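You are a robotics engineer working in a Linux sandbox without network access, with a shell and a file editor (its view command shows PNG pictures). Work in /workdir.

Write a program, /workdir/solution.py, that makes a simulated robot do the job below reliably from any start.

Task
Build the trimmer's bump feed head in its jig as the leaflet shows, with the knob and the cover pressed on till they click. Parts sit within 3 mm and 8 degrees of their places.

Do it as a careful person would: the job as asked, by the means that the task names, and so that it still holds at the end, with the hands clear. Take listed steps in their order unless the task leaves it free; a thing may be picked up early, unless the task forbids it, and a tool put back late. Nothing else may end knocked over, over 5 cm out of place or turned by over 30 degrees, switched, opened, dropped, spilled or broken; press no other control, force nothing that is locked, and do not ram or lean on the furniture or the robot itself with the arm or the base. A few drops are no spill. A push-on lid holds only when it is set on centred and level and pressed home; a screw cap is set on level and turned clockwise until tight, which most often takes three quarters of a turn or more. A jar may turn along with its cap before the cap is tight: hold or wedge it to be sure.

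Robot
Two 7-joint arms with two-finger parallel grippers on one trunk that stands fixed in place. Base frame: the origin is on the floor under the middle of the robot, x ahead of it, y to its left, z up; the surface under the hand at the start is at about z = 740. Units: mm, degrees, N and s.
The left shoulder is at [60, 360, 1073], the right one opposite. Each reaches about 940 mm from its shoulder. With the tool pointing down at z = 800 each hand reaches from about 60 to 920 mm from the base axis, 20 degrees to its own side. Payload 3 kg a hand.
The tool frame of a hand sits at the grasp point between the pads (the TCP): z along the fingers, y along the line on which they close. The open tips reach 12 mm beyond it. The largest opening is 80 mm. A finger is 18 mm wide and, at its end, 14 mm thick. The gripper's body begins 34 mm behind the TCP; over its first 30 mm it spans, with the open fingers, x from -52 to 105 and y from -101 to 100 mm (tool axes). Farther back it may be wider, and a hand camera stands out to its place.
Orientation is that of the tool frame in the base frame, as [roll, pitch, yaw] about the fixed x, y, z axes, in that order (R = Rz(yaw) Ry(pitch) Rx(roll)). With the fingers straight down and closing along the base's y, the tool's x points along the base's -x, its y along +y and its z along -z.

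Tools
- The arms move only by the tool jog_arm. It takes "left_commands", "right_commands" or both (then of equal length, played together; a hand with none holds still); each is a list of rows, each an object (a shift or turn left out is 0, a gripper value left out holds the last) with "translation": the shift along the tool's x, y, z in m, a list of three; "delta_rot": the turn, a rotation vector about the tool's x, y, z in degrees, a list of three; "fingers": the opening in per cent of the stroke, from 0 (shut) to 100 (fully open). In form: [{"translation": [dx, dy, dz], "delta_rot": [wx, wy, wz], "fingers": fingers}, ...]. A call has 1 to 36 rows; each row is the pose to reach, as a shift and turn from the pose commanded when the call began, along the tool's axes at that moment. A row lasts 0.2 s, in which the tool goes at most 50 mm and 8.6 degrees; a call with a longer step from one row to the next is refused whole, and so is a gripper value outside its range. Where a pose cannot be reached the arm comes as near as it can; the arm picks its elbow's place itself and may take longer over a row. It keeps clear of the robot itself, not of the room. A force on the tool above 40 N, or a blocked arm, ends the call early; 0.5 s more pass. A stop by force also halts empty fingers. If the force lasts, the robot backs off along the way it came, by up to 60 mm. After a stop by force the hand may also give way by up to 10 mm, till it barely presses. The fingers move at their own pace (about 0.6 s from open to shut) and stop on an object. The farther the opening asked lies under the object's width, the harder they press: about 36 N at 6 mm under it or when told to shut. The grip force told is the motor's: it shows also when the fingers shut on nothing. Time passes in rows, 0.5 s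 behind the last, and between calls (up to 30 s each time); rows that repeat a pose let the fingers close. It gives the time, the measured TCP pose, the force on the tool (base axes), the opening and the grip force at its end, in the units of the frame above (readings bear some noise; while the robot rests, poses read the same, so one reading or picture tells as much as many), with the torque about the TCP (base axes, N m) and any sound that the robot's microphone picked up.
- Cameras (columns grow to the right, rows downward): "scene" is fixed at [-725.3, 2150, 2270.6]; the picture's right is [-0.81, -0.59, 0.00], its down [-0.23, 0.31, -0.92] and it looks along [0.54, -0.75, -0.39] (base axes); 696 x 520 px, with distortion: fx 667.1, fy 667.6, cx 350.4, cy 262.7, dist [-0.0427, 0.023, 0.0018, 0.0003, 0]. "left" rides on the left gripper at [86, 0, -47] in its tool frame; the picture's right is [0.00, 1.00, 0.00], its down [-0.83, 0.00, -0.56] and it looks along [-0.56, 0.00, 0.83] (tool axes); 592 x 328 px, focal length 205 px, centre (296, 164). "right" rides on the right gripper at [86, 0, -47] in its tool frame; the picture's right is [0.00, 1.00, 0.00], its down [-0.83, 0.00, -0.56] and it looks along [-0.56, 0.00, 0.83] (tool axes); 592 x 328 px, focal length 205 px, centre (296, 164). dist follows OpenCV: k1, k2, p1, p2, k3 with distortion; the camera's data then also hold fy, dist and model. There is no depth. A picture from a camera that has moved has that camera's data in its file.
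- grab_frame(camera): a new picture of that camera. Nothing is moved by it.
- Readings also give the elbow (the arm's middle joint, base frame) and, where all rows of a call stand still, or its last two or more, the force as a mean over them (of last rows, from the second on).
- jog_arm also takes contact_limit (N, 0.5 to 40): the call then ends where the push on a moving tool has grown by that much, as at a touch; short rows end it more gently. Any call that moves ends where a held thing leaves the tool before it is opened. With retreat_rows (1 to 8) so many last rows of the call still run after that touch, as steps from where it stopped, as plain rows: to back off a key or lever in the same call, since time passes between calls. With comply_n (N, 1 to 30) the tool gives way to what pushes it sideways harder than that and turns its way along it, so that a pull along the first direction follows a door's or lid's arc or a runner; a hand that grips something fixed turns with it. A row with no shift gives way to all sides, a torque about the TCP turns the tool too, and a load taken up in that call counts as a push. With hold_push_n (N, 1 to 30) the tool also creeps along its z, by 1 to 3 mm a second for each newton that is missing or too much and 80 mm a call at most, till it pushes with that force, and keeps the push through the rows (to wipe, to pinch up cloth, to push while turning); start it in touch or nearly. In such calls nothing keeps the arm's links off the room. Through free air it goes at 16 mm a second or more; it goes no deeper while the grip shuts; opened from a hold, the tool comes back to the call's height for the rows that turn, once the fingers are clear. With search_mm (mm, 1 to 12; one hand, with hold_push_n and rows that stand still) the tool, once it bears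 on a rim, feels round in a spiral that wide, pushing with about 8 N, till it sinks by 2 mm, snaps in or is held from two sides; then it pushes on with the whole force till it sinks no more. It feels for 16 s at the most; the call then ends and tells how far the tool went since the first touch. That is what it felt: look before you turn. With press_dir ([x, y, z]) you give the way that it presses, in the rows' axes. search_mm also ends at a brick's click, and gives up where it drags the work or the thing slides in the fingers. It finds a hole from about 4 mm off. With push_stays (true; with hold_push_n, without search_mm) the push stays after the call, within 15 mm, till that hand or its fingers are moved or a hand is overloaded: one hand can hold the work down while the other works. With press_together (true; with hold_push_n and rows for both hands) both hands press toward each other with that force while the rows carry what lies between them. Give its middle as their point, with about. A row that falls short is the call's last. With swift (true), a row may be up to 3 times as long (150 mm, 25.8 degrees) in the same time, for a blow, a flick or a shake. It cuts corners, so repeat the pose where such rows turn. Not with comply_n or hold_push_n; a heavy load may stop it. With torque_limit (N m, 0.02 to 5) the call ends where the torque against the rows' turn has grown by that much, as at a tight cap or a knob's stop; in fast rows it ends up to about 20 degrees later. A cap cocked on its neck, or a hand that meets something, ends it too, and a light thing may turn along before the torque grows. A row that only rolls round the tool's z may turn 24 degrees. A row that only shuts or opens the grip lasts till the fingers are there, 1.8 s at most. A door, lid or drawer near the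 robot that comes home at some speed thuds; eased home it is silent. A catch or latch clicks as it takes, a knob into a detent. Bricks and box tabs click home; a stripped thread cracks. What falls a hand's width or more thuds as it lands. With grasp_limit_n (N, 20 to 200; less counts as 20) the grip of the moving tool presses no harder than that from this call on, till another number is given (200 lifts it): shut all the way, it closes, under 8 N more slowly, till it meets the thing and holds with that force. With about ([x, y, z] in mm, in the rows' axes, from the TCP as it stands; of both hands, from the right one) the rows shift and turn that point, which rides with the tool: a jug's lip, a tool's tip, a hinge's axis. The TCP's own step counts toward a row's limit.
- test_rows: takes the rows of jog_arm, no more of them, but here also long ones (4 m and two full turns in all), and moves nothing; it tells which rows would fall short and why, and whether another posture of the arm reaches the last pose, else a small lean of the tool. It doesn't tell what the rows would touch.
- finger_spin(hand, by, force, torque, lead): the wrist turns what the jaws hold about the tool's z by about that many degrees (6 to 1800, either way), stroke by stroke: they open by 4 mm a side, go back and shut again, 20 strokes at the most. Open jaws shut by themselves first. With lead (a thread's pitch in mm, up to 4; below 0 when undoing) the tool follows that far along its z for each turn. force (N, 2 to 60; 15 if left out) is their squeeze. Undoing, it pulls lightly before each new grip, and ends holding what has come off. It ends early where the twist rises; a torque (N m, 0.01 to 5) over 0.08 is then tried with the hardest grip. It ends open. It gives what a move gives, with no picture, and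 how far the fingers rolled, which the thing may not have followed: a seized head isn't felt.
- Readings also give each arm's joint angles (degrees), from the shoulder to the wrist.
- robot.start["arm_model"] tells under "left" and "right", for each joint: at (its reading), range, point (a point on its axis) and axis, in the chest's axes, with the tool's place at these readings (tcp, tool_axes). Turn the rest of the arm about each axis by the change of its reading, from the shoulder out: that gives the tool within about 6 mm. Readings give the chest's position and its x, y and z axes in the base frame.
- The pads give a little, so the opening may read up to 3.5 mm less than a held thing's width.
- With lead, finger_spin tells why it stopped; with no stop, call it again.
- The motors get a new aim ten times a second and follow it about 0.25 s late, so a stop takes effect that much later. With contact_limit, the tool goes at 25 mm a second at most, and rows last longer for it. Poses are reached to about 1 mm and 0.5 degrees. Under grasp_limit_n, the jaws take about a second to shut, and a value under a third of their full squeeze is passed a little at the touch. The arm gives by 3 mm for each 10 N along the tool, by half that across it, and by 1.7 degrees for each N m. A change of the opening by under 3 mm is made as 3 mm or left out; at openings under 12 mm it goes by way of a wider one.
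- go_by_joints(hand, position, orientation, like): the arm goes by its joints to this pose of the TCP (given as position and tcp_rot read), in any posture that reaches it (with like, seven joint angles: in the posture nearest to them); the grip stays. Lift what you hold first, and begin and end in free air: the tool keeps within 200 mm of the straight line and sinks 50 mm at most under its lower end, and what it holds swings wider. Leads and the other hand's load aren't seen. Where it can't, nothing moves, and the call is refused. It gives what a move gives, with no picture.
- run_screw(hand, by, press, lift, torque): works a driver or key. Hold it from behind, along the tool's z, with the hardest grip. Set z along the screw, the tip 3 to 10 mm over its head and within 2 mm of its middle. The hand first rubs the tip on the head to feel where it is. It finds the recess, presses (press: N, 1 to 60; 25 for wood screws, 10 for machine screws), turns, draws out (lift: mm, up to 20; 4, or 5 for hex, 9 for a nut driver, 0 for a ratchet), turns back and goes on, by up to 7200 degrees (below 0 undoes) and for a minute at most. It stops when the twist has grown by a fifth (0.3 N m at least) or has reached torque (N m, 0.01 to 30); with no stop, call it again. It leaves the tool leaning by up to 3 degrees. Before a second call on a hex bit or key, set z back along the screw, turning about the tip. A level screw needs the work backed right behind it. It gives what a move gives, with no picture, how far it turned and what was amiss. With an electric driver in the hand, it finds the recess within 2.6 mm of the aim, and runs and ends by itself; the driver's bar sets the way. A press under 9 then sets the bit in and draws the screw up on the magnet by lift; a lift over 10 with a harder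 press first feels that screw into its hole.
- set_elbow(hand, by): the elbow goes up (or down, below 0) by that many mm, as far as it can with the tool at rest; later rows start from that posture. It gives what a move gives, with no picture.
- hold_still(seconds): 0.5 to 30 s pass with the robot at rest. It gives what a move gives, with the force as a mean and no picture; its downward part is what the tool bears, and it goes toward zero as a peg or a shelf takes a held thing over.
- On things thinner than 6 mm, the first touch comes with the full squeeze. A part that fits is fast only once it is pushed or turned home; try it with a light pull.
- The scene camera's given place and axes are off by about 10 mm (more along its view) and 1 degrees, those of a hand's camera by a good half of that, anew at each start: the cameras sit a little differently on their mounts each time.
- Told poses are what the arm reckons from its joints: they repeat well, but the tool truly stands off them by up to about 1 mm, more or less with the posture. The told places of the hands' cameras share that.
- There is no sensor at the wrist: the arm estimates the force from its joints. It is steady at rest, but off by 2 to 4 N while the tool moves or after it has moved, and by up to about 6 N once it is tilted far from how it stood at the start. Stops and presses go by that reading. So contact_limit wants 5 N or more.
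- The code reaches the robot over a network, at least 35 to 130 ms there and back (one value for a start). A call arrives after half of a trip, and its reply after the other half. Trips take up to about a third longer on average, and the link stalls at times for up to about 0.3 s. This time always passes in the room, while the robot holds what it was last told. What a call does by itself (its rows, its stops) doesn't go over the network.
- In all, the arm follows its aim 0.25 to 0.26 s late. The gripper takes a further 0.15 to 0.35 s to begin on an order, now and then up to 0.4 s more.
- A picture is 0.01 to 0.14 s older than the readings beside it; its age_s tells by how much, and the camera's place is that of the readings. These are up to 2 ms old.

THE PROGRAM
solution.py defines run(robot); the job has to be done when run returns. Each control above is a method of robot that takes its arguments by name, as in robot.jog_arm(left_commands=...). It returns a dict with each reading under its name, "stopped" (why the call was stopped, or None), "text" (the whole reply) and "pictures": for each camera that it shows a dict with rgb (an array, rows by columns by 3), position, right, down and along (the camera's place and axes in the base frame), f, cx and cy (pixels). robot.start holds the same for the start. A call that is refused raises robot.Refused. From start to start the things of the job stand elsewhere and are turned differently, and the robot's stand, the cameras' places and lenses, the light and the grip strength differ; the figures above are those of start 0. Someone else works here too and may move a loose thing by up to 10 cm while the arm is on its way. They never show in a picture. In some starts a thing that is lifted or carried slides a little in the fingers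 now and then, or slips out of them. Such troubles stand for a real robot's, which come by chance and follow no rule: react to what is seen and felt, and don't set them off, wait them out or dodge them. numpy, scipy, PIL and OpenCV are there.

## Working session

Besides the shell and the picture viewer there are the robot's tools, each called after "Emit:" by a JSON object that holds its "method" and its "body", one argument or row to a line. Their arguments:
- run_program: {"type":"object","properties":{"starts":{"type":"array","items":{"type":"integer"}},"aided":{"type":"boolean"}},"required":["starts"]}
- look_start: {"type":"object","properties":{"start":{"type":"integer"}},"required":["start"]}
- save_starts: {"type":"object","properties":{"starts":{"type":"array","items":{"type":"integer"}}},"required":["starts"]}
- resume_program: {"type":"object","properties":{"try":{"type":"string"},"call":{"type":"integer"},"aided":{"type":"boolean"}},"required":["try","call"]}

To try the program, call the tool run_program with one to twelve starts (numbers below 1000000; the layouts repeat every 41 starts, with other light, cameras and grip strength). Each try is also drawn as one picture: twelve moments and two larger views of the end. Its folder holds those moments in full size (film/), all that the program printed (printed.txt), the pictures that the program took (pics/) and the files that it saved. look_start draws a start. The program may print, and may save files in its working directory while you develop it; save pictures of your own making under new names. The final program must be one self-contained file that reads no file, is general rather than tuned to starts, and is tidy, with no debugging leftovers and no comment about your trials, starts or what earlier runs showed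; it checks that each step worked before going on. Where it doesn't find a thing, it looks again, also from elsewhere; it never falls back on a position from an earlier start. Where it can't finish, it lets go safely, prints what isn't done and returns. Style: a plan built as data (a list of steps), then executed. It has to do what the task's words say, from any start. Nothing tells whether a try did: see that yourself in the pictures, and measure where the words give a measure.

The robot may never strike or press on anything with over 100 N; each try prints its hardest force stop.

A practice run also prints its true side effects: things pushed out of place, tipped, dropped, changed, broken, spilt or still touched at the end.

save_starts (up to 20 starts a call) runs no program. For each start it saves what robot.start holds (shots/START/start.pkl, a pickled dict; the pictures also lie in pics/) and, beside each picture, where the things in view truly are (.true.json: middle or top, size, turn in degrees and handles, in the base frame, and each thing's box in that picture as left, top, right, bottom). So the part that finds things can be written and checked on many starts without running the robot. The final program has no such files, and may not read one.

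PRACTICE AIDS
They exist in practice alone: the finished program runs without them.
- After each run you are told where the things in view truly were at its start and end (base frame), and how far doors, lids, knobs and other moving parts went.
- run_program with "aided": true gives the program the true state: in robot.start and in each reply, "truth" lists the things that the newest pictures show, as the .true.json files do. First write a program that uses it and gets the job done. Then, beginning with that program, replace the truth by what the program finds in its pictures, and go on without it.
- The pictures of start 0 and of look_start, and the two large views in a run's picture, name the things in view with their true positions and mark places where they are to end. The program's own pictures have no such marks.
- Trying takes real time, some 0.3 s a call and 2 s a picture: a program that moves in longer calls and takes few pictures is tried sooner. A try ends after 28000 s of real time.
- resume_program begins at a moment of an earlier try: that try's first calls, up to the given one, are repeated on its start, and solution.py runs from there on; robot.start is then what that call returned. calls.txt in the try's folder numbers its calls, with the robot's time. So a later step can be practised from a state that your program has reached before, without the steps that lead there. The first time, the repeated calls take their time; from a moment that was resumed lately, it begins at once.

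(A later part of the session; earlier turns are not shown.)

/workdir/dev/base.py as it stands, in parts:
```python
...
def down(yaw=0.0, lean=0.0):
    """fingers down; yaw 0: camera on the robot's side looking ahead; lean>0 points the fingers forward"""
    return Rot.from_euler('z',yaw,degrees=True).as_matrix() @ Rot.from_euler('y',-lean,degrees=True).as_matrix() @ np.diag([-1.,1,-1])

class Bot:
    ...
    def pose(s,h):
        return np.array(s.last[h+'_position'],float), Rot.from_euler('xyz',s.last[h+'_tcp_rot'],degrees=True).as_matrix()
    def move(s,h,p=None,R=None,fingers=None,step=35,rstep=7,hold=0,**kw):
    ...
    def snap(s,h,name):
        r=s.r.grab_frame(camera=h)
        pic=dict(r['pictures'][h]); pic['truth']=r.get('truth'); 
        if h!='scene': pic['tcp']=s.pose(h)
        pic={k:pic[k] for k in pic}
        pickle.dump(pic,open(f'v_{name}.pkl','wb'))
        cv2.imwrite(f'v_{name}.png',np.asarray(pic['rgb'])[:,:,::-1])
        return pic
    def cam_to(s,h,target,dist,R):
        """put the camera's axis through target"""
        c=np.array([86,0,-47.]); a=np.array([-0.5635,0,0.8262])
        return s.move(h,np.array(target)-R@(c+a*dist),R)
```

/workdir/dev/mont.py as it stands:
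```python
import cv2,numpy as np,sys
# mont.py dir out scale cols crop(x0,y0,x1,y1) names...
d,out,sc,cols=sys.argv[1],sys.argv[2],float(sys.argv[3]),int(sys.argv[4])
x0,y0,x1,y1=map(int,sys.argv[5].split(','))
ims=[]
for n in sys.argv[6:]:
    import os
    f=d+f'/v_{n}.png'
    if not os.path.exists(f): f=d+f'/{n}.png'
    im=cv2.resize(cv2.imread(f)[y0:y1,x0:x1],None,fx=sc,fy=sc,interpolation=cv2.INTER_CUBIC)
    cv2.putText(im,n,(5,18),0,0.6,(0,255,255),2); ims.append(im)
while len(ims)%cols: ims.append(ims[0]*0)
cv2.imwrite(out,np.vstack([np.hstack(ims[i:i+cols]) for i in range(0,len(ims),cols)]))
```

View /tmp/a.png

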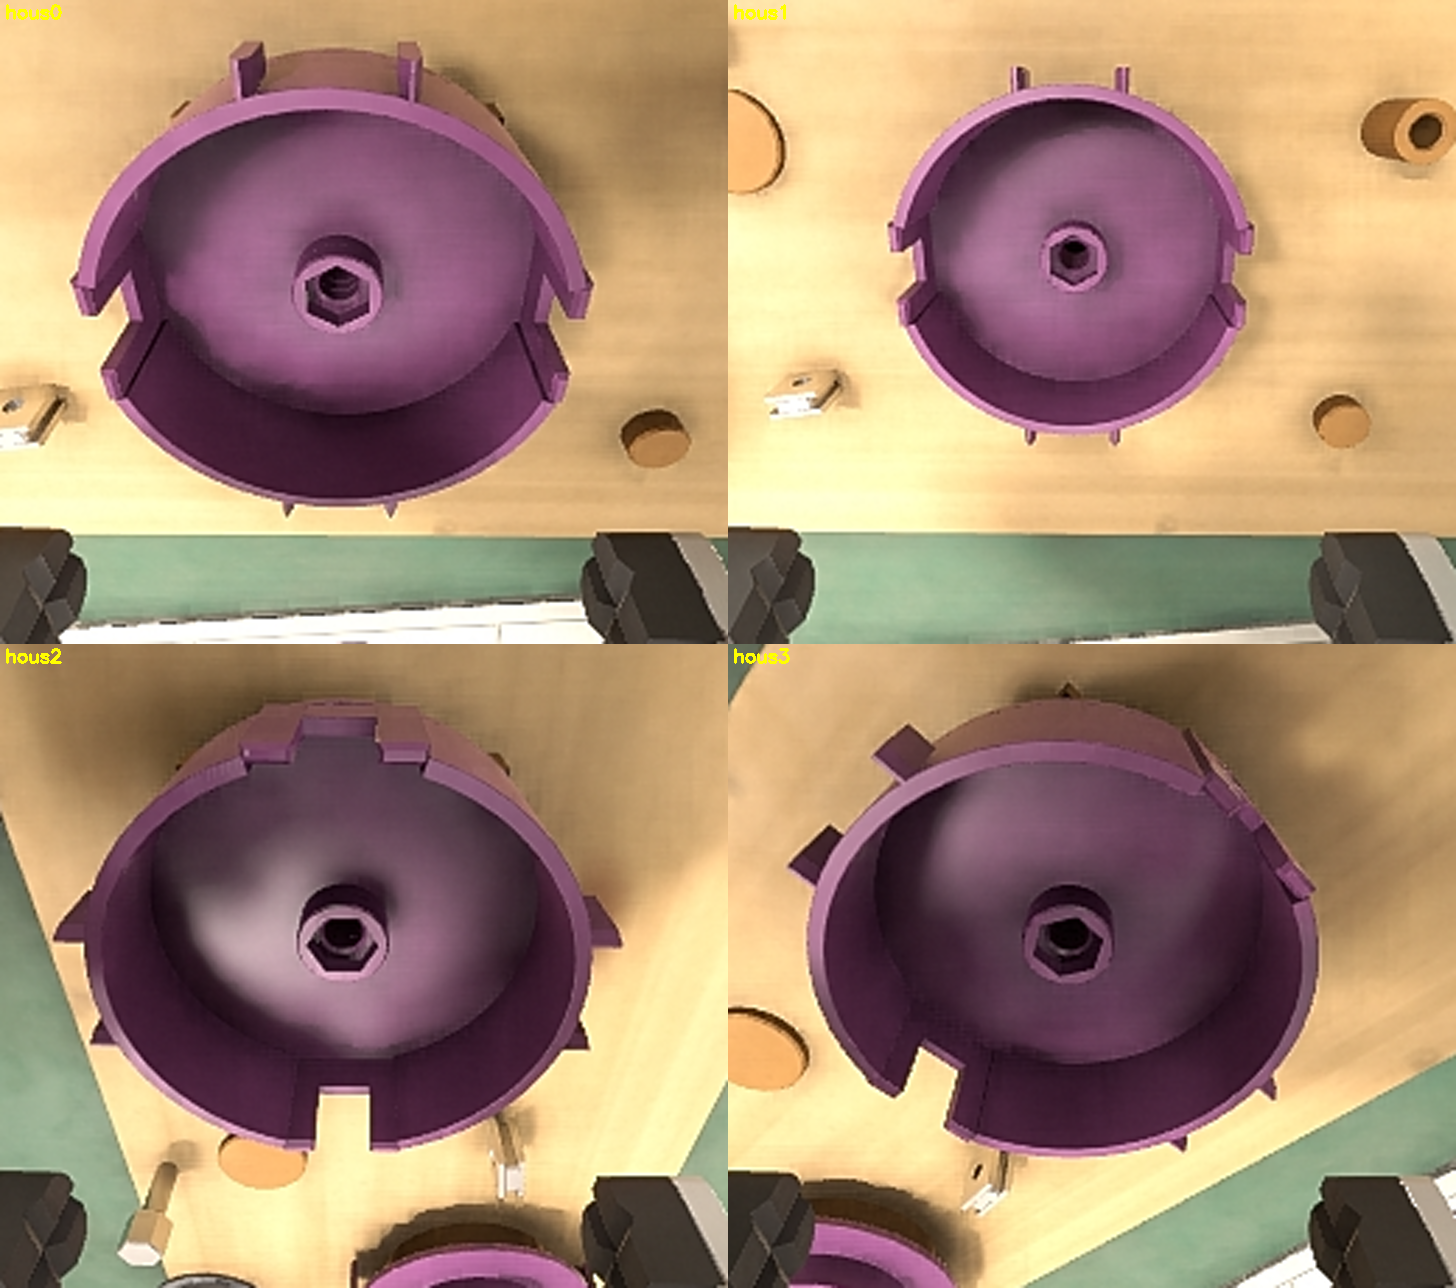

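```bash
cd /workdir; python3 dev/mont.py runs/006_start0 /tmp/a.png 4.2 4 251,115,341,215 eye0 eye1 eye2 eye3 eye4 bolt0 bolt1 bolt2 spring0 spring1 spring2 spring3;  python3 dev/mont.py runs/006_start0 /tmp/b.png 2.2 3 186,60,406,260 spool0 spool1 knob0 knob1 knob2 cover0 cover1 cover2 hold1
```

```text
(no output)
```

View /tmp/a.png

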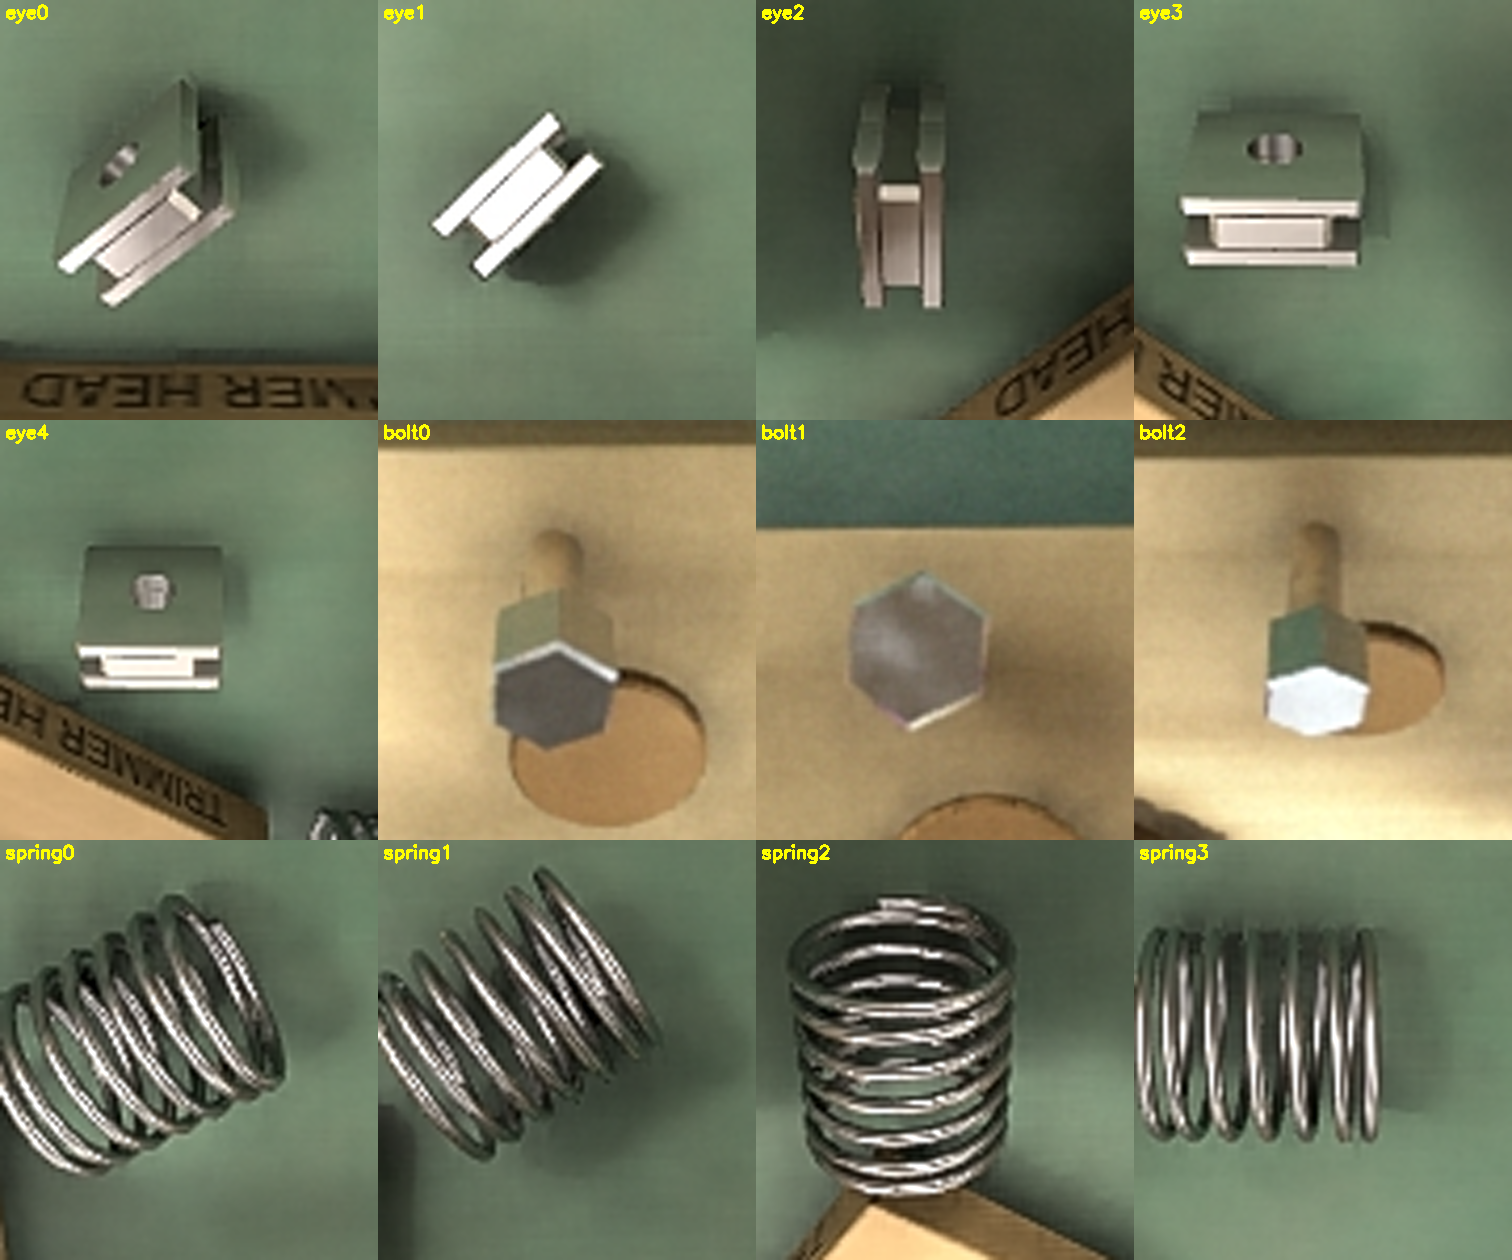

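View /tmp/b.png

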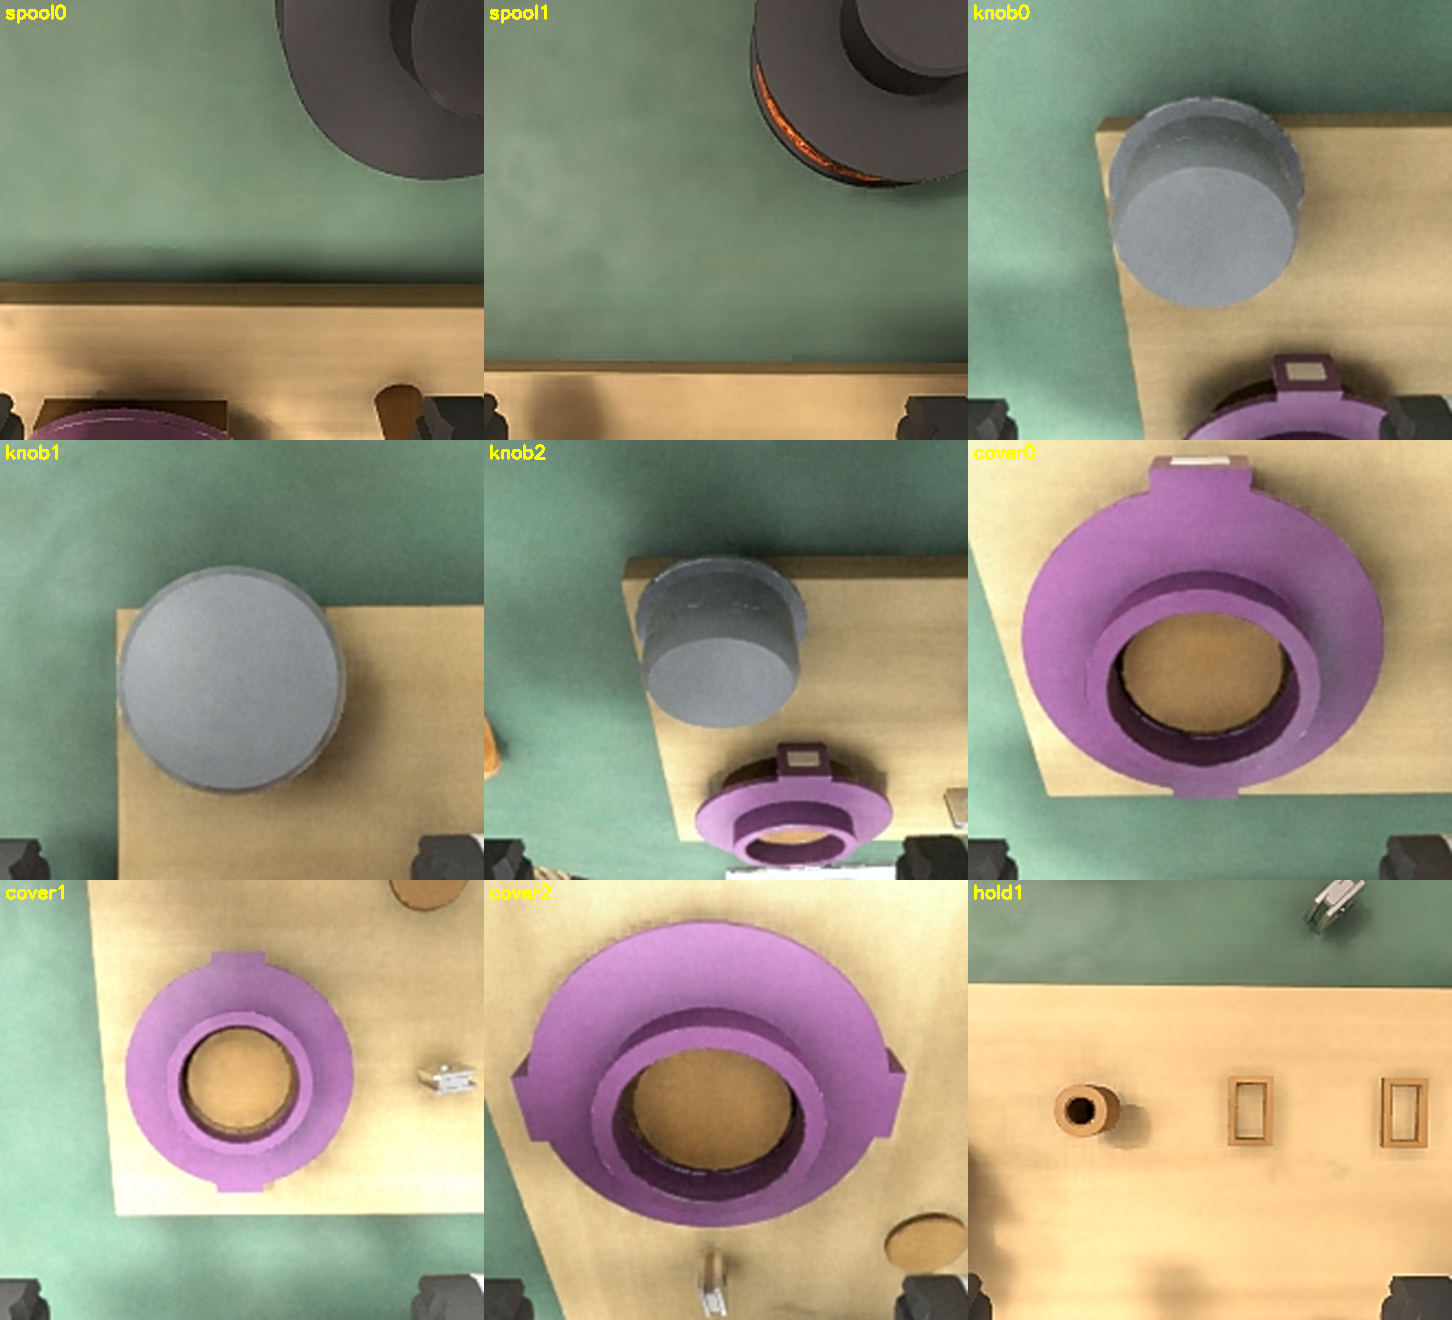

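```bash
cd /workdir; cat dev/base.py > solution.py; cat >> solution.py <<'E'
def frame(z,x):
    z=np.array(z,float); z/=np.linalg.norm(z); x=np.array(x,float); x-=z*(x@z); x/=np.linalg.norm(x)
    return np.c_[x,np.cross(z,x),z]
def run(robot):
    b=Bot(robot)
    b.move('left',[480,120,1000],down(0))
    a=np.radians(34.3)
    # right camera looks along +y, level
    Rr=frame([0,np.cos(a),-np.sin(a)],[0,0,-1])
    Rr=frame([0,np.cos(a),np.sin(a)],[0,0,-1])
    b.move('right',[480,-250,1050],down(90))
    Rr=down(90,55.7)
    b.move('right',[480,-200,1100],Rr)
    b.cam_to('right',[480,120,1050],300,Rr); b.snap('right','h0')
    print(b.last['right_joint angles'])
    b.move('left',[480,120,1000],down(-90)); b.snap('right','h1')
    b.move('left',[480,120,1000],down(90)); b.snap('right','h2')
    b.move('left',[480,120,1000],down(90),fingers=10,hold=5); b.snap('right','h3'); b.snap('left','own10')
    b.move('left',[480,120,1000],down(90),fingers=100,hold=5)
    b.cam_to('right',[480,120,1000],170,Rr); b.snap('right','h4')
    b.move('left',[480,120,1000],down(135)); b.snap('right','h5')
    b.move('left',[480,120,1000],down(90),fingers=25,hold=5); b.snap('right','h6'); b.snap('left','own25')
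    b.move('left',[480,120,1000],down(90),fingers=0,hold=5); b.snap('right','h7'); b.snap('left','own0')
    b.cam_to('right',[480,120,1050],300,Rr)
    b.move('left',[480,120,1000],down(90,-60),fingers=40); b.snap('right','h8')
E
```

```text
(no output)
```

Emit:
{"method": "run_program", "body": {
  "starts": [0]
}}

```text
start 0: the program ran to its end; ended at 36 s after 26 calls; force stops 1, the hardest at 43 N; side effects: none; picture: runs/007_start0/film.png
truly, at the start (base frame, mm): arbor bolt middle [630.0, -133.0, 770.0], turned -96.0 degrees; line eyelet middle [747.0, -113.0, 763.0], turned 8.0 degrees; line eyelet middle [583.0, 160.0, 749.0], turned -136.0 degrees; bump spring middle [606.0, 242.0, 752.0], turned -147.0 degrees; wound line spool middle [576.0, 13.0, 758.0], turned 118.0 degrees; bump knob middle [632.0, -232.0, 767.0], turned -151.0 degrees; trimmer head cover middle [745.0, -200.0, 769.0], turned -90.0 degrees; trimmer head housing middle [695.0, -20.0, 776.0], turned -90.0 degrees; trimmer head kit board middle [715.0, -20.0, 758.0], turned -90.0 degrees; orange t-shirt middle [684.0, -422.0, 777.0], its own corners (two of the hem, then the upper outer ends) [[613.0, -421.0, 741.0], [683.0, -408.0, 742.0], [736.0, -511.0, 741.0], [635.0, -347.0, 742.0]], the middle of its top edge [773.0, -433.0, 745.0], 18% lying open
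truly, at the end (base frame, mm): line eyelet middle [583.0, 160.0, 749.0], turned -136.0 degrees; bump spring middle [606.0, 242.0, 752.0], turned -147.0 degrees; wound line spool middle [576.0, 13.0, 758.0], turned 118.0 degrees; trimmer head housing middle [695.0, -20.0, 776.0], turned -90.0 degrees; trimmer head kit board middle [715.0, -20.0, 758.0], turned -90.0 degrees
move left [ 480.  120. 1000.] err [ 0.2 -0.5  0. ] [-0.2 -0.   0.1] F [-0.2, 0.6, -0.2] gap 80.1 None t 1.2
move right [ 480. -250. 1050.] err [-0.2  0.  -0.5] [-0.1  0.1 -0.3] F [-1.0, 0.4, 0.2] gap 80.1 None t 4.5
move right [ 480. -200. 1100.] err [ 0.4 -0.4  1. ] [ 0.2 -0.  -0.1] F [-0.5, -1.7, 0.9] gap 80.1 None t 6.8
move right [ 480.   -92.7 1094.6] err [ 0.2  0.3 -0.1] [-0.1 -0.2  0.2] F [-2.9, -4.0, 0.2] gap 80.1 None t 8.2
[40.7, -15.7, -20.2, 141.1, 65.1, 52.1, -111.7]
move left [ 480.  120. 1000.] err [ 0.1  0.3 -0.6] [-0.1 -0.2  0.3] F [0.4, -1.2, 0.0] gap 80.1 None t 11.7
move left [ 480.  120. 1000.] err [-0.3 -0.6  0.2] [ 0.1 -0.  -0.1] F [0.0, -0.7, 0.1] gap 80.1 None t 18.4
move left [ 480.  120. 1000.] err [0.2 0.4 0. ] [-0.3  0.1 -0.3] F [0.1, -0.1, 0.4] gap 8.0 None t 20.4
move left [ 480.  120. 1000.] err [0.1 0.1 0.1] [ 0.1 -0.1  0.1] F [0.0, 0.3, -0.7] gap 80.1 None t 22.6
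move right [ 480.    37.3 1044.6] err [ 0.4 -0.6 -0.6] [-0.1  0.2  0. ] F [-1.8, -2.3, 1.1] gap 80.1 None t 24.1
move left [ 480.  120. 1000.] err [-12.9 -11.3  -0.8] [3.2 1.1 9.3] F [-4.9, -0.3, -0.4] gap 80.1 stopped in row 7 (left hand): the force on the tool passed its limit at 43 N (the readings are from after the stop) (hand on the other arm); the commanded pose is now the measured one t 26.5
move left [ 480.  120. 1000.] err [ 0.7  1.6 -0.1] [-0.7  0.2 -1.2] F [-0.3, 0.3, -0.3] gap 19.6 None t 29.5
move left [ 480.  120. 1000.] err [ 0.5  0.4 -0.6] [ 0.   0.2 -0. ] F [0.8, 2.0, -0.8] gap 0.0 None t 31.8
move right [ 480.   -92.7 1094.6] err [0.9 0.9 0. ] [-0.4 -0.  -0.3] F [-1.6, 0.1, 0.2] gap 80.1 None t 33.8
move left [ 480.  120. 1000.] err [-0.5 -1.   0.9] [  0.3 -10.1   0.1] F [1.6, 0.1, 0.6] gap 31.8 None t 36.1
```

```bash
cd /workdir; python3 - <<'E'
import cv2,numpy as np
d='runs/007_start0/'
def g(n,x0,x1,y0,y1,s): return cv2.resize(cv2.imread(d+f'v_{n}.png')[::-1,::-1][y0:y1,x0:x1],None,fx=s,fy=s,interpolation=cv2.INTER_CUBIC)
a=np.hstack([g(n,206,386,60,230,2.8) for n in ('h0','h1','h2')])
b=np.hstack([g(n,206,386,60,230,2.8) for n in ('h4','h6','h7')])
c=np.hstack([g(n,206,386,0,170,2.8) for n in ('own25','own10','own0')])
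cv2.imwrite('/tmp/a.png',np.vstack([a,b,c]))
E
```

```text
(no output)
```

View /tmp/a.png

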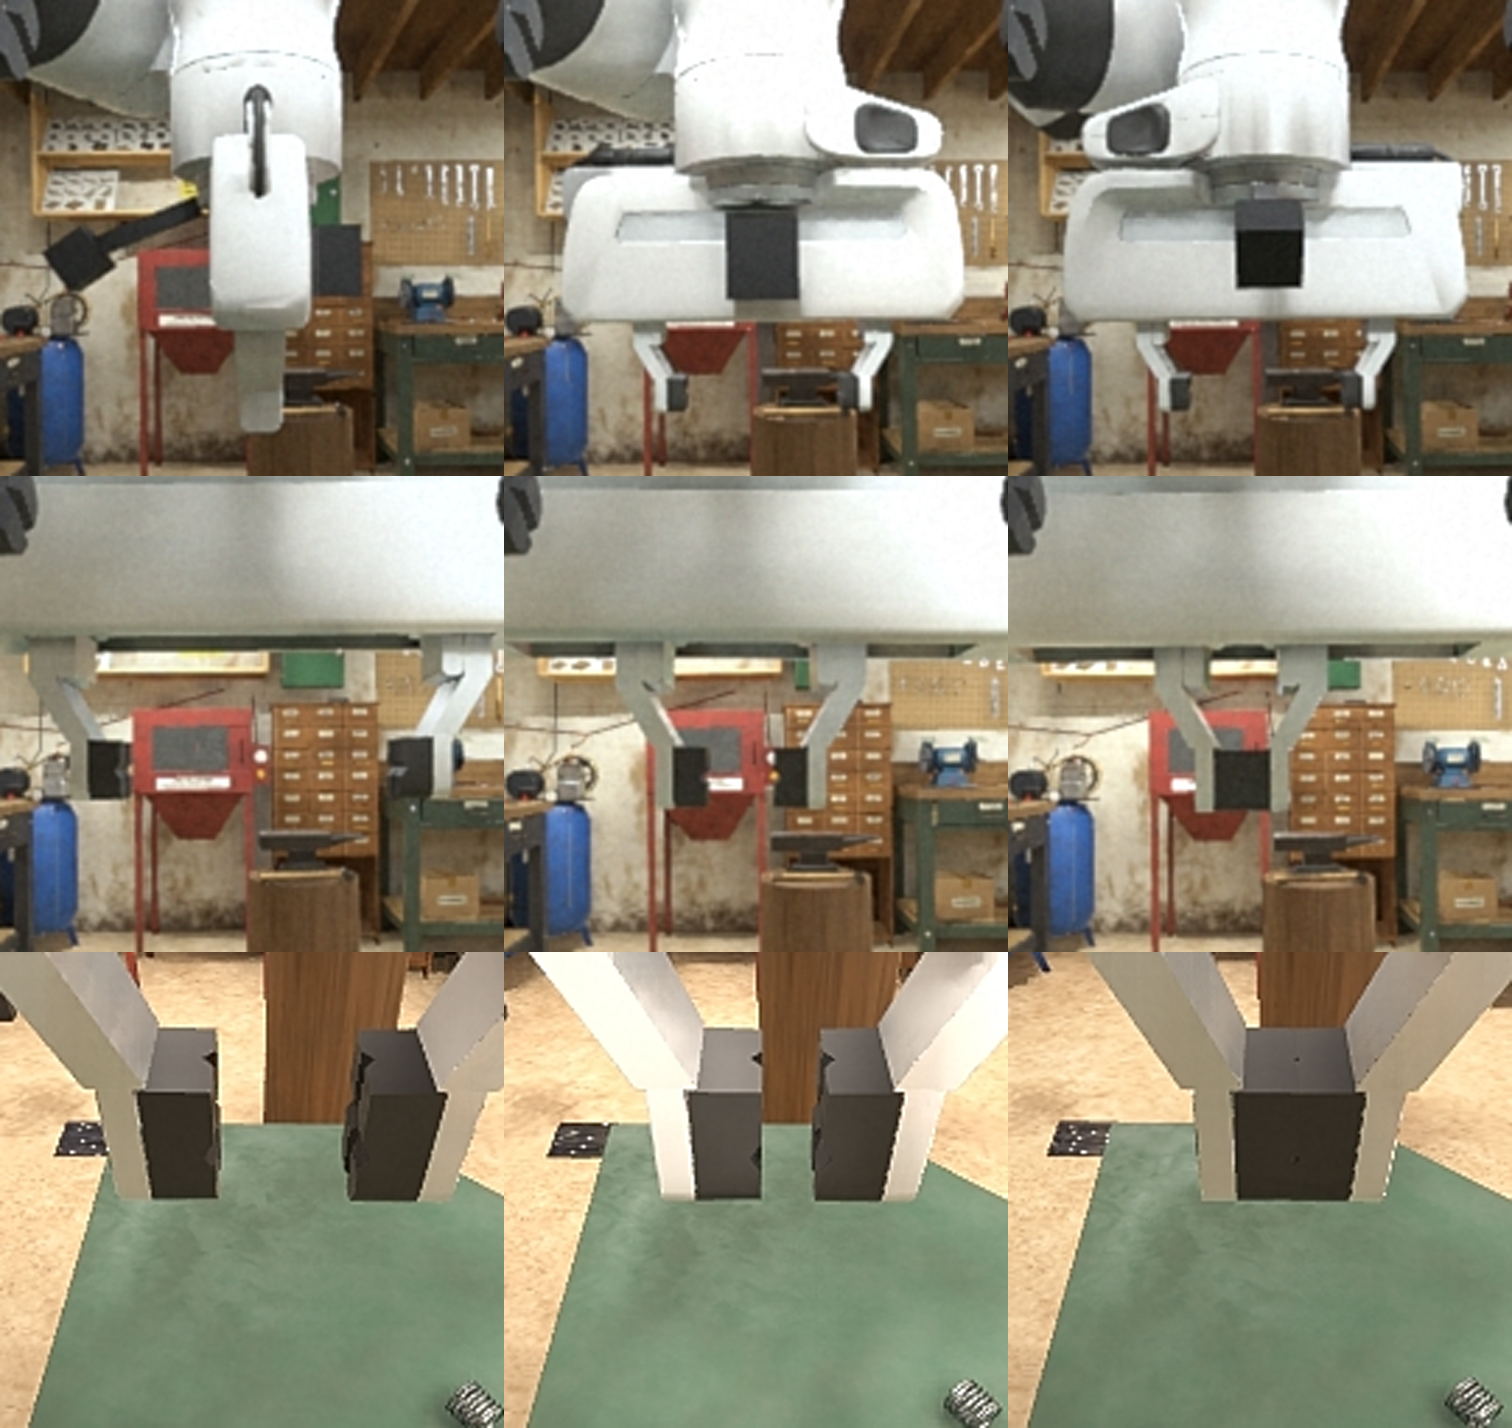

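```bash
cd /workdir; cat > dev/ortho.py <<'E'
import pickle,cv2,numpy as np
def load(d,n): return pickle.load(open(f'runs/{d}/v_{n}.pkl','rb'))
def proj(pic,P):
    q=np.asarray(P,float)-pic['position']; z=q@pic['along']
    return np.stack([pic['cx']+pic['f']*(q@pic['right'])/z,pic['cy']+pic['f']*(q@pic['down'])/z],-1)
def ortho(pic,o,u,v,ur,vr,s,grid=10,label=''):
    """resample on plane o+a*u+b*v; image right = a, image down = b"""
    a=np.arange(ur[0],ur[1],1/s); b=np.arange(vr[0],vr[1],1/s)
    A,B=np.meshgrid(a,b); P=np.array(o)+A[...,None]*np.array(u)+B[...,None]*np.array(v)
    uv=proj(pic,P).astype(np.float32)-0.5
    im=cv2.remap(np.ascontiguousarray(np.asarray(pic['rgb'])[:,:,::-1]),uv[...,0],uv[...,1],cv2.INTER_CUBIC)
    ov=im.copy()
    if grid:
      for g in np.arange(np.ceil(ur[0]/grid)*grid,ur[1],grid):
        x=int(round((g-ur[0])*s)); cv2.line(ov,(x,0),(x,im.shape[0]),(255,255,0),1); cv2.putText(im,f'{g:g}',(x+1,10),0,0.35,(0,0,255),1); cv2.putText(ov,f'{g:g}',(x+1,10),0,0.35,(0,0,255),1)
      for g in np.arange(np.ceil(vr[0]/grid)*grid,vr[1],grid):
        y=int(round((g-vr[0])*s)); cv2.line(ov,(0,y),(im.shape[1],y),(255,255,0),1); cv2.putText(im,f'{g:g}',(1,y-1),0,0.35,(0,0,255),1); cv2.putText(ov,f'{g:g}',(1,y-1),0,0.35,(0,0,255),1)
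    im=cv2.addWeighted(im,0.7,ov,0.3,0)
    cv2.putText(im,label,(25,28),0,0.5,(0,255,255),1)
    return im
E
cd /workdir; python3 - <<'E'
import sys; sys.path.insert(0,'dev')
from ortho import *
d='007_start0'
a=ortho(load(d,'h0'),[480,120,1000],[-1,0,0],[0,0,-1],(-70,120),(-160,30),3.8,label='side x')
b=ortho(load(d,'h4'),[480,120-9,1000],[1,0,0],[0,0,-1],(-80,80),(-50,25),5,label='y')
c=ortho(load(d,'h7'),[480,120-9,1000],[1,0,0],[0,0,-1],(-40,40),(-45,20),6,grid=5,label='y')
H=a.shape[0]
r=np.zeros((H+50,800,3),np.uint8); r[:b.shape[0]]=b; r[b.shape[0]:b.shape[0]+c.shape[0],:c.shape[1]]=c
cv2.imwrite('/tmp/a.png',np.hstack([np.vstack([a,np.zeros((50,a.shape[1],3),np.uint8)]),r]))
E
```

```text
(no output)
```

View /tmp/a.png

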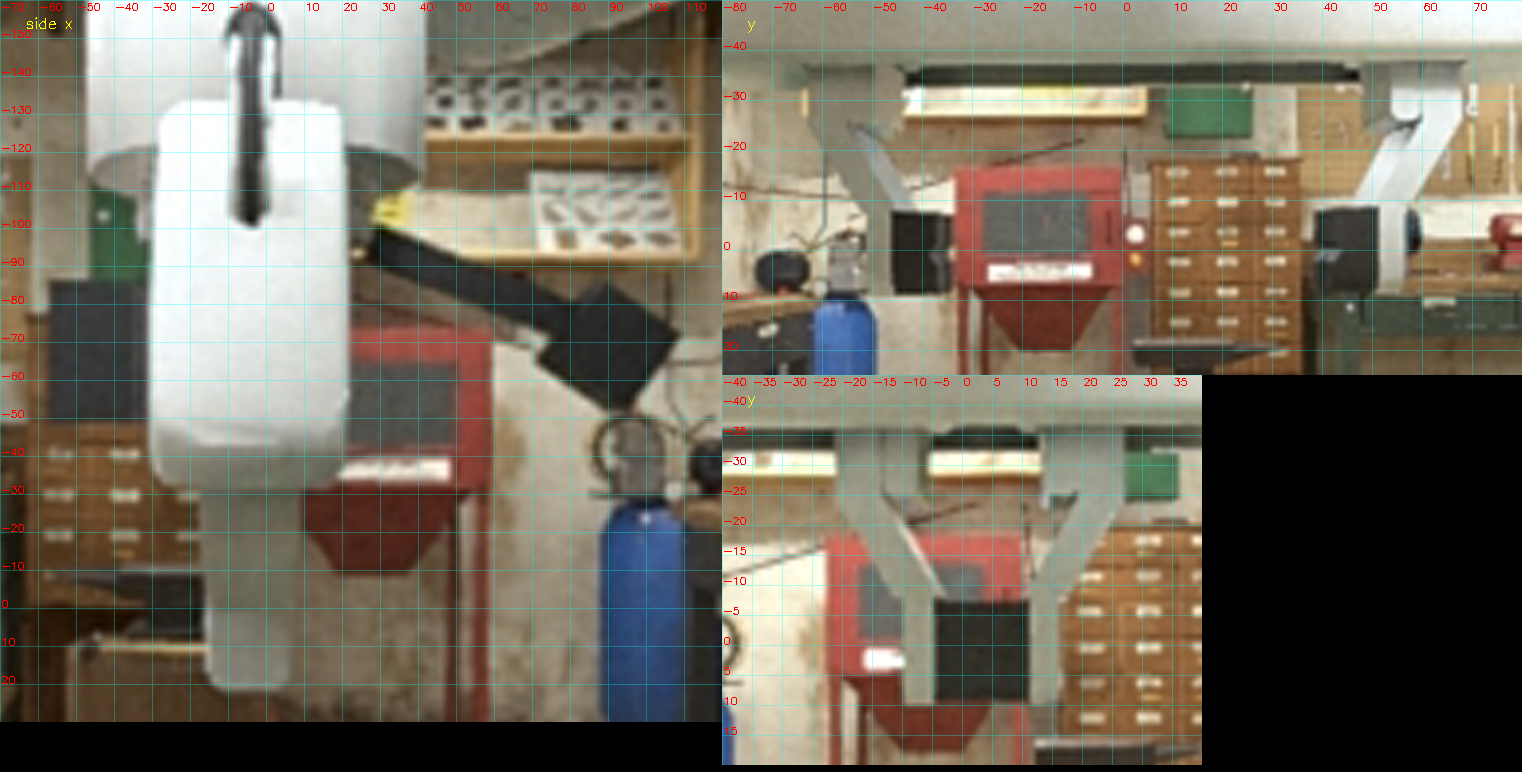

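```bash
cd /workdir; python3 - <<'E'
import sys,glob; sys.path.insert(0,'dev')
from ortho import *
from scipy.spatial.transform import Rotation as Rot
for f in sorted(glob.glob('runs/006_start0/v_*.pkl')):
    p=pickle.load(open(f,'rb')); t,R=p['tcp']
    C=np.c_[p['right'],p['down'],p['along']]
    print(f[-12:],np.round(R.T@(p['position']-t),2),np.round(R.T@p['along'],4),np.round(R.T@p['right'],4),p['f'],p['age_s'])
for s in range(12):
    d=pickle.load(open(f'shots/{s}/start.pkl','rb'))
    for h in ('left','right'):
        p=d['pictures'][h]; R=Rot.from_euler('xyz',d[h+'_tcp_rot'],degrees=True).as_matrix()
        print(s,h,np.round(R.T@(p['position']-d[h+'_position']),2),np.round(R.T@p['along'],4),p['f'],p['cx'],p['cy'],p['rgb'].shape,p.get('dist'),np.round(p['rgb'].mean((0,1))))
E
```

```text
/v_bolt0.pkl [ 85.7   -0.75 -48.1 ] [-5.631e-01  8.000e-04  8.263e-01] [ 1.3e-03  1.0e+00 -2.0e-04] 205.3 0.033
/v_bolt1.pkl [ 86.41  -0.09 -49.07] [-0.5582 -0.0036  0.8297] [-7.0e-04  1.0e+00  3.8e-03] 205.3 0.043
/v_bolt2.pkl [ 85.37  -0.63 -47.86] [-0.5627  0.001   0.8267] [ 1.3e-03  1.0e+00 -3.0e-04] 205.3 0.027
v_cover0.pkl [ 86.    -0.17 -47.4 ] [-5.627e-01 -7.000e-04  8.266e-01] [1.e-04 1.e+00 8.e-04] 205.3 0.045
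v_cover1.pkl [ 85.99  -0.19 -48.49] [-0.563  -0.0012  0.8264] [-7.0e-04  1.0e+00  1.1e-03] 205.3 0.024
v_cover2.pkl [ 8.643e+01  7.000e-02 -4.820e+01] [-5.617e-01 -6.000e-04  8.274e-01] [5.0e-04 1.0e+00 1.1e-03] 205.3 0.038
0/v_eye0.pkl [ 86.63   1.62 -48.11] [-5.620e-01 -8.000e-04  8.271e-01] [-8.e-04  1.e+00  4.e-04] 205.3 0.037
0/v_eye1.pkl [ 86.83   0.52 -47.31] [-5.630e-01 -7.000e-04  8.265e-01] [-0.e+00  1.e+00  8.e-04] 205.3 0.023
0/v_eye2.pkl [ 87.06  -0.68 -47.85] [-5.624e-01  2.000e-04  8.269e-01] [1.1e-03 1.0e+00 6.0e-04] 205.3 0.023
0/v_eye3.pkl [ 86.23   1.33 -48.05] [-5.618e-01 -7.000e-04  8.273e-01] [-2.e-04  1.e+00  6.e-04] 205.3 0.044
0/v_eye4.pkl [ 86.01   1.47 -48.13] [-5.622e-01 -1.000e-04  8.271e-01] [1.e-04 1.e+00 1.e-04] 205.3 0.037
/v_hold0.pkl [ 86.37   0.72 -47.81] [-0.5617 -0.001   0.8273] [-6.e-04  1.e+00  8.e-04] 205.3 0.051
/v_hold1.pkl [ 86.93   0.71 -47.66] [-0.5632 -0.0011  0.8264] [-1.0e-04  1.0e+00  1.3e-03] 205.3 0.03
/v_hous0.pkl [ 86.82   0.95 -47.95] [-5.618e-01 -7.000e-04  8.273e-01] [0.e+00 1.e+00 8.e-04] 205.3 0.042
/v_hous1.pkl [ 87.15   0.69 -47.64] [-5.632e-01 -6.000e-04  8.263e-01] [-2.e-04  1.e+00  6.e-04] 205.3 0.054
/v_hous2.pkl [ 85.97  -1.11 -48.3 ] [-5.619e-01  2.000e-04  8.272e-01] [ 2.e-04  1.e+00 -1.e-04] 205.3 0.028
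/v_hous3.pkl [ 86.9   -0.49 -48.1 ] [-5.619e-01  6.000e-04  8.272e-01] [ 4.e-04  1.e+00 -4.e-04] 205.3 0.041
_hous_r0.pkl [ 85.6   -0.57 -48.3 ] [-5.625e-01 -1.000e-04  8.268e-01] [1.e-03 1.e+00 8.e-04] 205.3 0.031
_hous_r1.pkl [ 86.18   0.33 -47.35] [-0.5622  0.0009  0.8269] [ 7.e-04  1.e+00 -6.e-04] 205.3 0.029
/v_knob0.pkl [ 85.93  -0.67 -47.9 ] [-5.614e-01 -6.000e-04  8.276e-01] [6.0e-04 1.0e+00 1.2e-03] 205.3 0.052
/v_knob1.pkl [ 86.32  -0.64 -47.59] [-5.654e-01 -6.000e-04  8.248e-01] [-0.e+00  1.e+00  8.e-04] 205.3 0.035
/v_knob2.pkl [ 85.69  -0.62 -47.87] [-0.5615 -0.0013  0.8275] [-1.0e-04  1.0e+00  1.4e-03] 205.3 0.025
v_spool0.pkl [ 86.55   0.78 -47.75] [-5.617e-01 -4.000e-04  8.274e-01] [0.0017 1.     0.0018] 205.3 0.03
v_spool1.pkl [ 86.99   0.58 -47.5 ] [-5.616e-01 -1.000e-04  8.274e-01] [-1.e-04  1.e+00  1.e-04] 205.3 0.037
_spring0.pkl [ 86.92   0.52 -47.85] [-5.623e-01  6.000e-04  8.269e-01] [ 7.e-04  1.e+00 -4.e-04] 205.3 0.047
_spring1.pkl [ 87.61   0.25 -47.34] [-0.5633  0.0022  0.8263] [5.e-03 1.e+00 7.e-04] 205.3 0.04
_spring2.pkl [ 87.01  -0.24 -47.5 ] [-5.625e-01 -6.000e-04  8.268e-01] [-1.e-04  1.e+00  6.e-04] 205.3 0.04
_spring3.pkl [ 86.62   1.47 -47.85] [-5.627e-01 -4.000e-04  8.267e-01] [-1.e-04  1.e+00  4.e-04] 205.3 0.044
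0 left [ 86.8    0.43 -48.  ] [-0.5635 -0.0011  0.8262] 205.3 296.0 164.0 (328, 592, 3) None [154. 155. 126.]
0 right [ 85.6  -0.4 -48.1] [-5.635e-01 -7.000e-04  8.262e-01] 205.3 296.0 164.0 (328, 592, 3) None [152. 158. 133.]
1 left [ 87.32   0.1  -48.15] [-0.5611 -0.0013  0.8277] 205.3 296.0 164.0 (328, 592, 3) None [101. 105.  95.]
1 right [ 85.5   -0.15 -48.5 ] [-5.608e-01 -5.000e-04  8.279e-01] 205.3 296.0 164.0 (328, 592, 3) None [115. 116. 102.]
2 left [ 86.3  -1.  -47.8] [-5.629e-01  8.000e-04  8.265e-01] 205.3 296.0 164.0 (328, 592, 3) None [142. 143. 123.]
2 right [ 85.1   0.3 -48.2] [-5.630e-01  7.000e-04  8.266e-01] 205.3 296.0 164.0 (328, 592, 3) None [151. 154. 132.]
3 left [ 86.3    1.05 -48.2 ] [-5.614e-01 -3.000e-04  8.276e-01] 205.3 296.0 164.0 (328, 592, 3) None [139. 130. 106.]
3 right [ 86.1   -0.15 -48.8 ] [-0.5622 -0.0017  0.8269] 205.3 296.0 164.0 (328, 592, 3) None [117. 121. 101.]
4 left [ 85.4    1.05 -47.9 ] [-5.632e-01  4.000e-04  8.263e-01] 205.3 296.0 164.0 (328, 592, 3) None [160. 149. 116.]
4 right [ 86.4   -0.15 -48.2 ] [-5.635e-01 -3.000e-04  8.261e-01] 205.3 296.0 164.0 (328, 592, 3) None [133. 127. 103.]
5 left [ 85.5  -0.7 -48. ] [-0.5625 -0.0018  0.8268] 205.3 296.0 164.0 (328, 592, 3) None [129. 126. 103.]
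5 right [ 85.6   0.4 -48.2] [-0.5626 -0.0018  0.8267] 205.3 296.0 164.0 (328, 592, 3) None [140. 124.  97.]
6 left [ 86.6  -1.2 -48.4] [-0.5624 -0.0019  0.8269] 205.3 296.0 164.0 (328, 592, 3) None [130. 136. 114.]
6 right [ 8.528e+01  2.000e-02 -4.845e+01] [-0.5632 -0.0012  0.8263] 205.3 296.0 164.0 (328, 592, 3) None [115. 118.  97.]
7 left [ 85.02   1.45 -48.15] [-0.5626  0.0011  0.8268] 205.3 296.0 164.0 (328, 592, 3) None [131. 137. 114.]
7 right [ 8.65e+01  3.00e-02 -4.86e+01] [-5.632e-01 -6.000e-04  8.263e-01] 205.3 296.0 164.0 (328, 592, 3) None [140. 143. 118.]
8 left [ 85.3   1.1 -48.1] [-5.615e-01  5.000e-04  8.276e-01] 205.3 296.0 164.0 (328, 592, 3) None [141. 134. 117.]
8 right [ 86.2  -0.3 -48.4] [-0.5616  0.0015  0.8273] 205.3 296.0 164.0 (328, 592, 3) None [151. 154. 135.]
9 left [ 87.    0.2 -48.1] [-0.5627 -0.0009  0.8267] 205.3 296.0 164.0 (328, 592, 3) None [163. 147. 121.]
9 right [ 85.3  -0.5 -48.6] [-0.5628 -0.0009  0.8266] 205.3 296.0 164.0 (328, 592, 3) None [132. 130. 114.]
10 left [ 84.2    0.25 -48.3 ] [-0.5617  0.0019  0.8274] 205.3 296.0 164.0 (328, 592, 3) None [121. 130. 114.]
10 right [ 86.1   0.4 -48.5] [-5.625e-01  5.000e-04  8.268e-01] 205.3 296.0 164.0 (328, 592, 3) None [147. 149. 130.]
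11 left [ 86.42   0.92 -47.95] [-0.5625  0.0011  0.8269] 205.3 296.0 164.0 (328, 592, 3) None [130. 138. 119.]
11 right [ 86.08  -0.48 -48.15] [-0.5623  0.0016  0.8269] 205.3 296.0 164.0 (328, 592, 3) None [136. 148. 132.]
```

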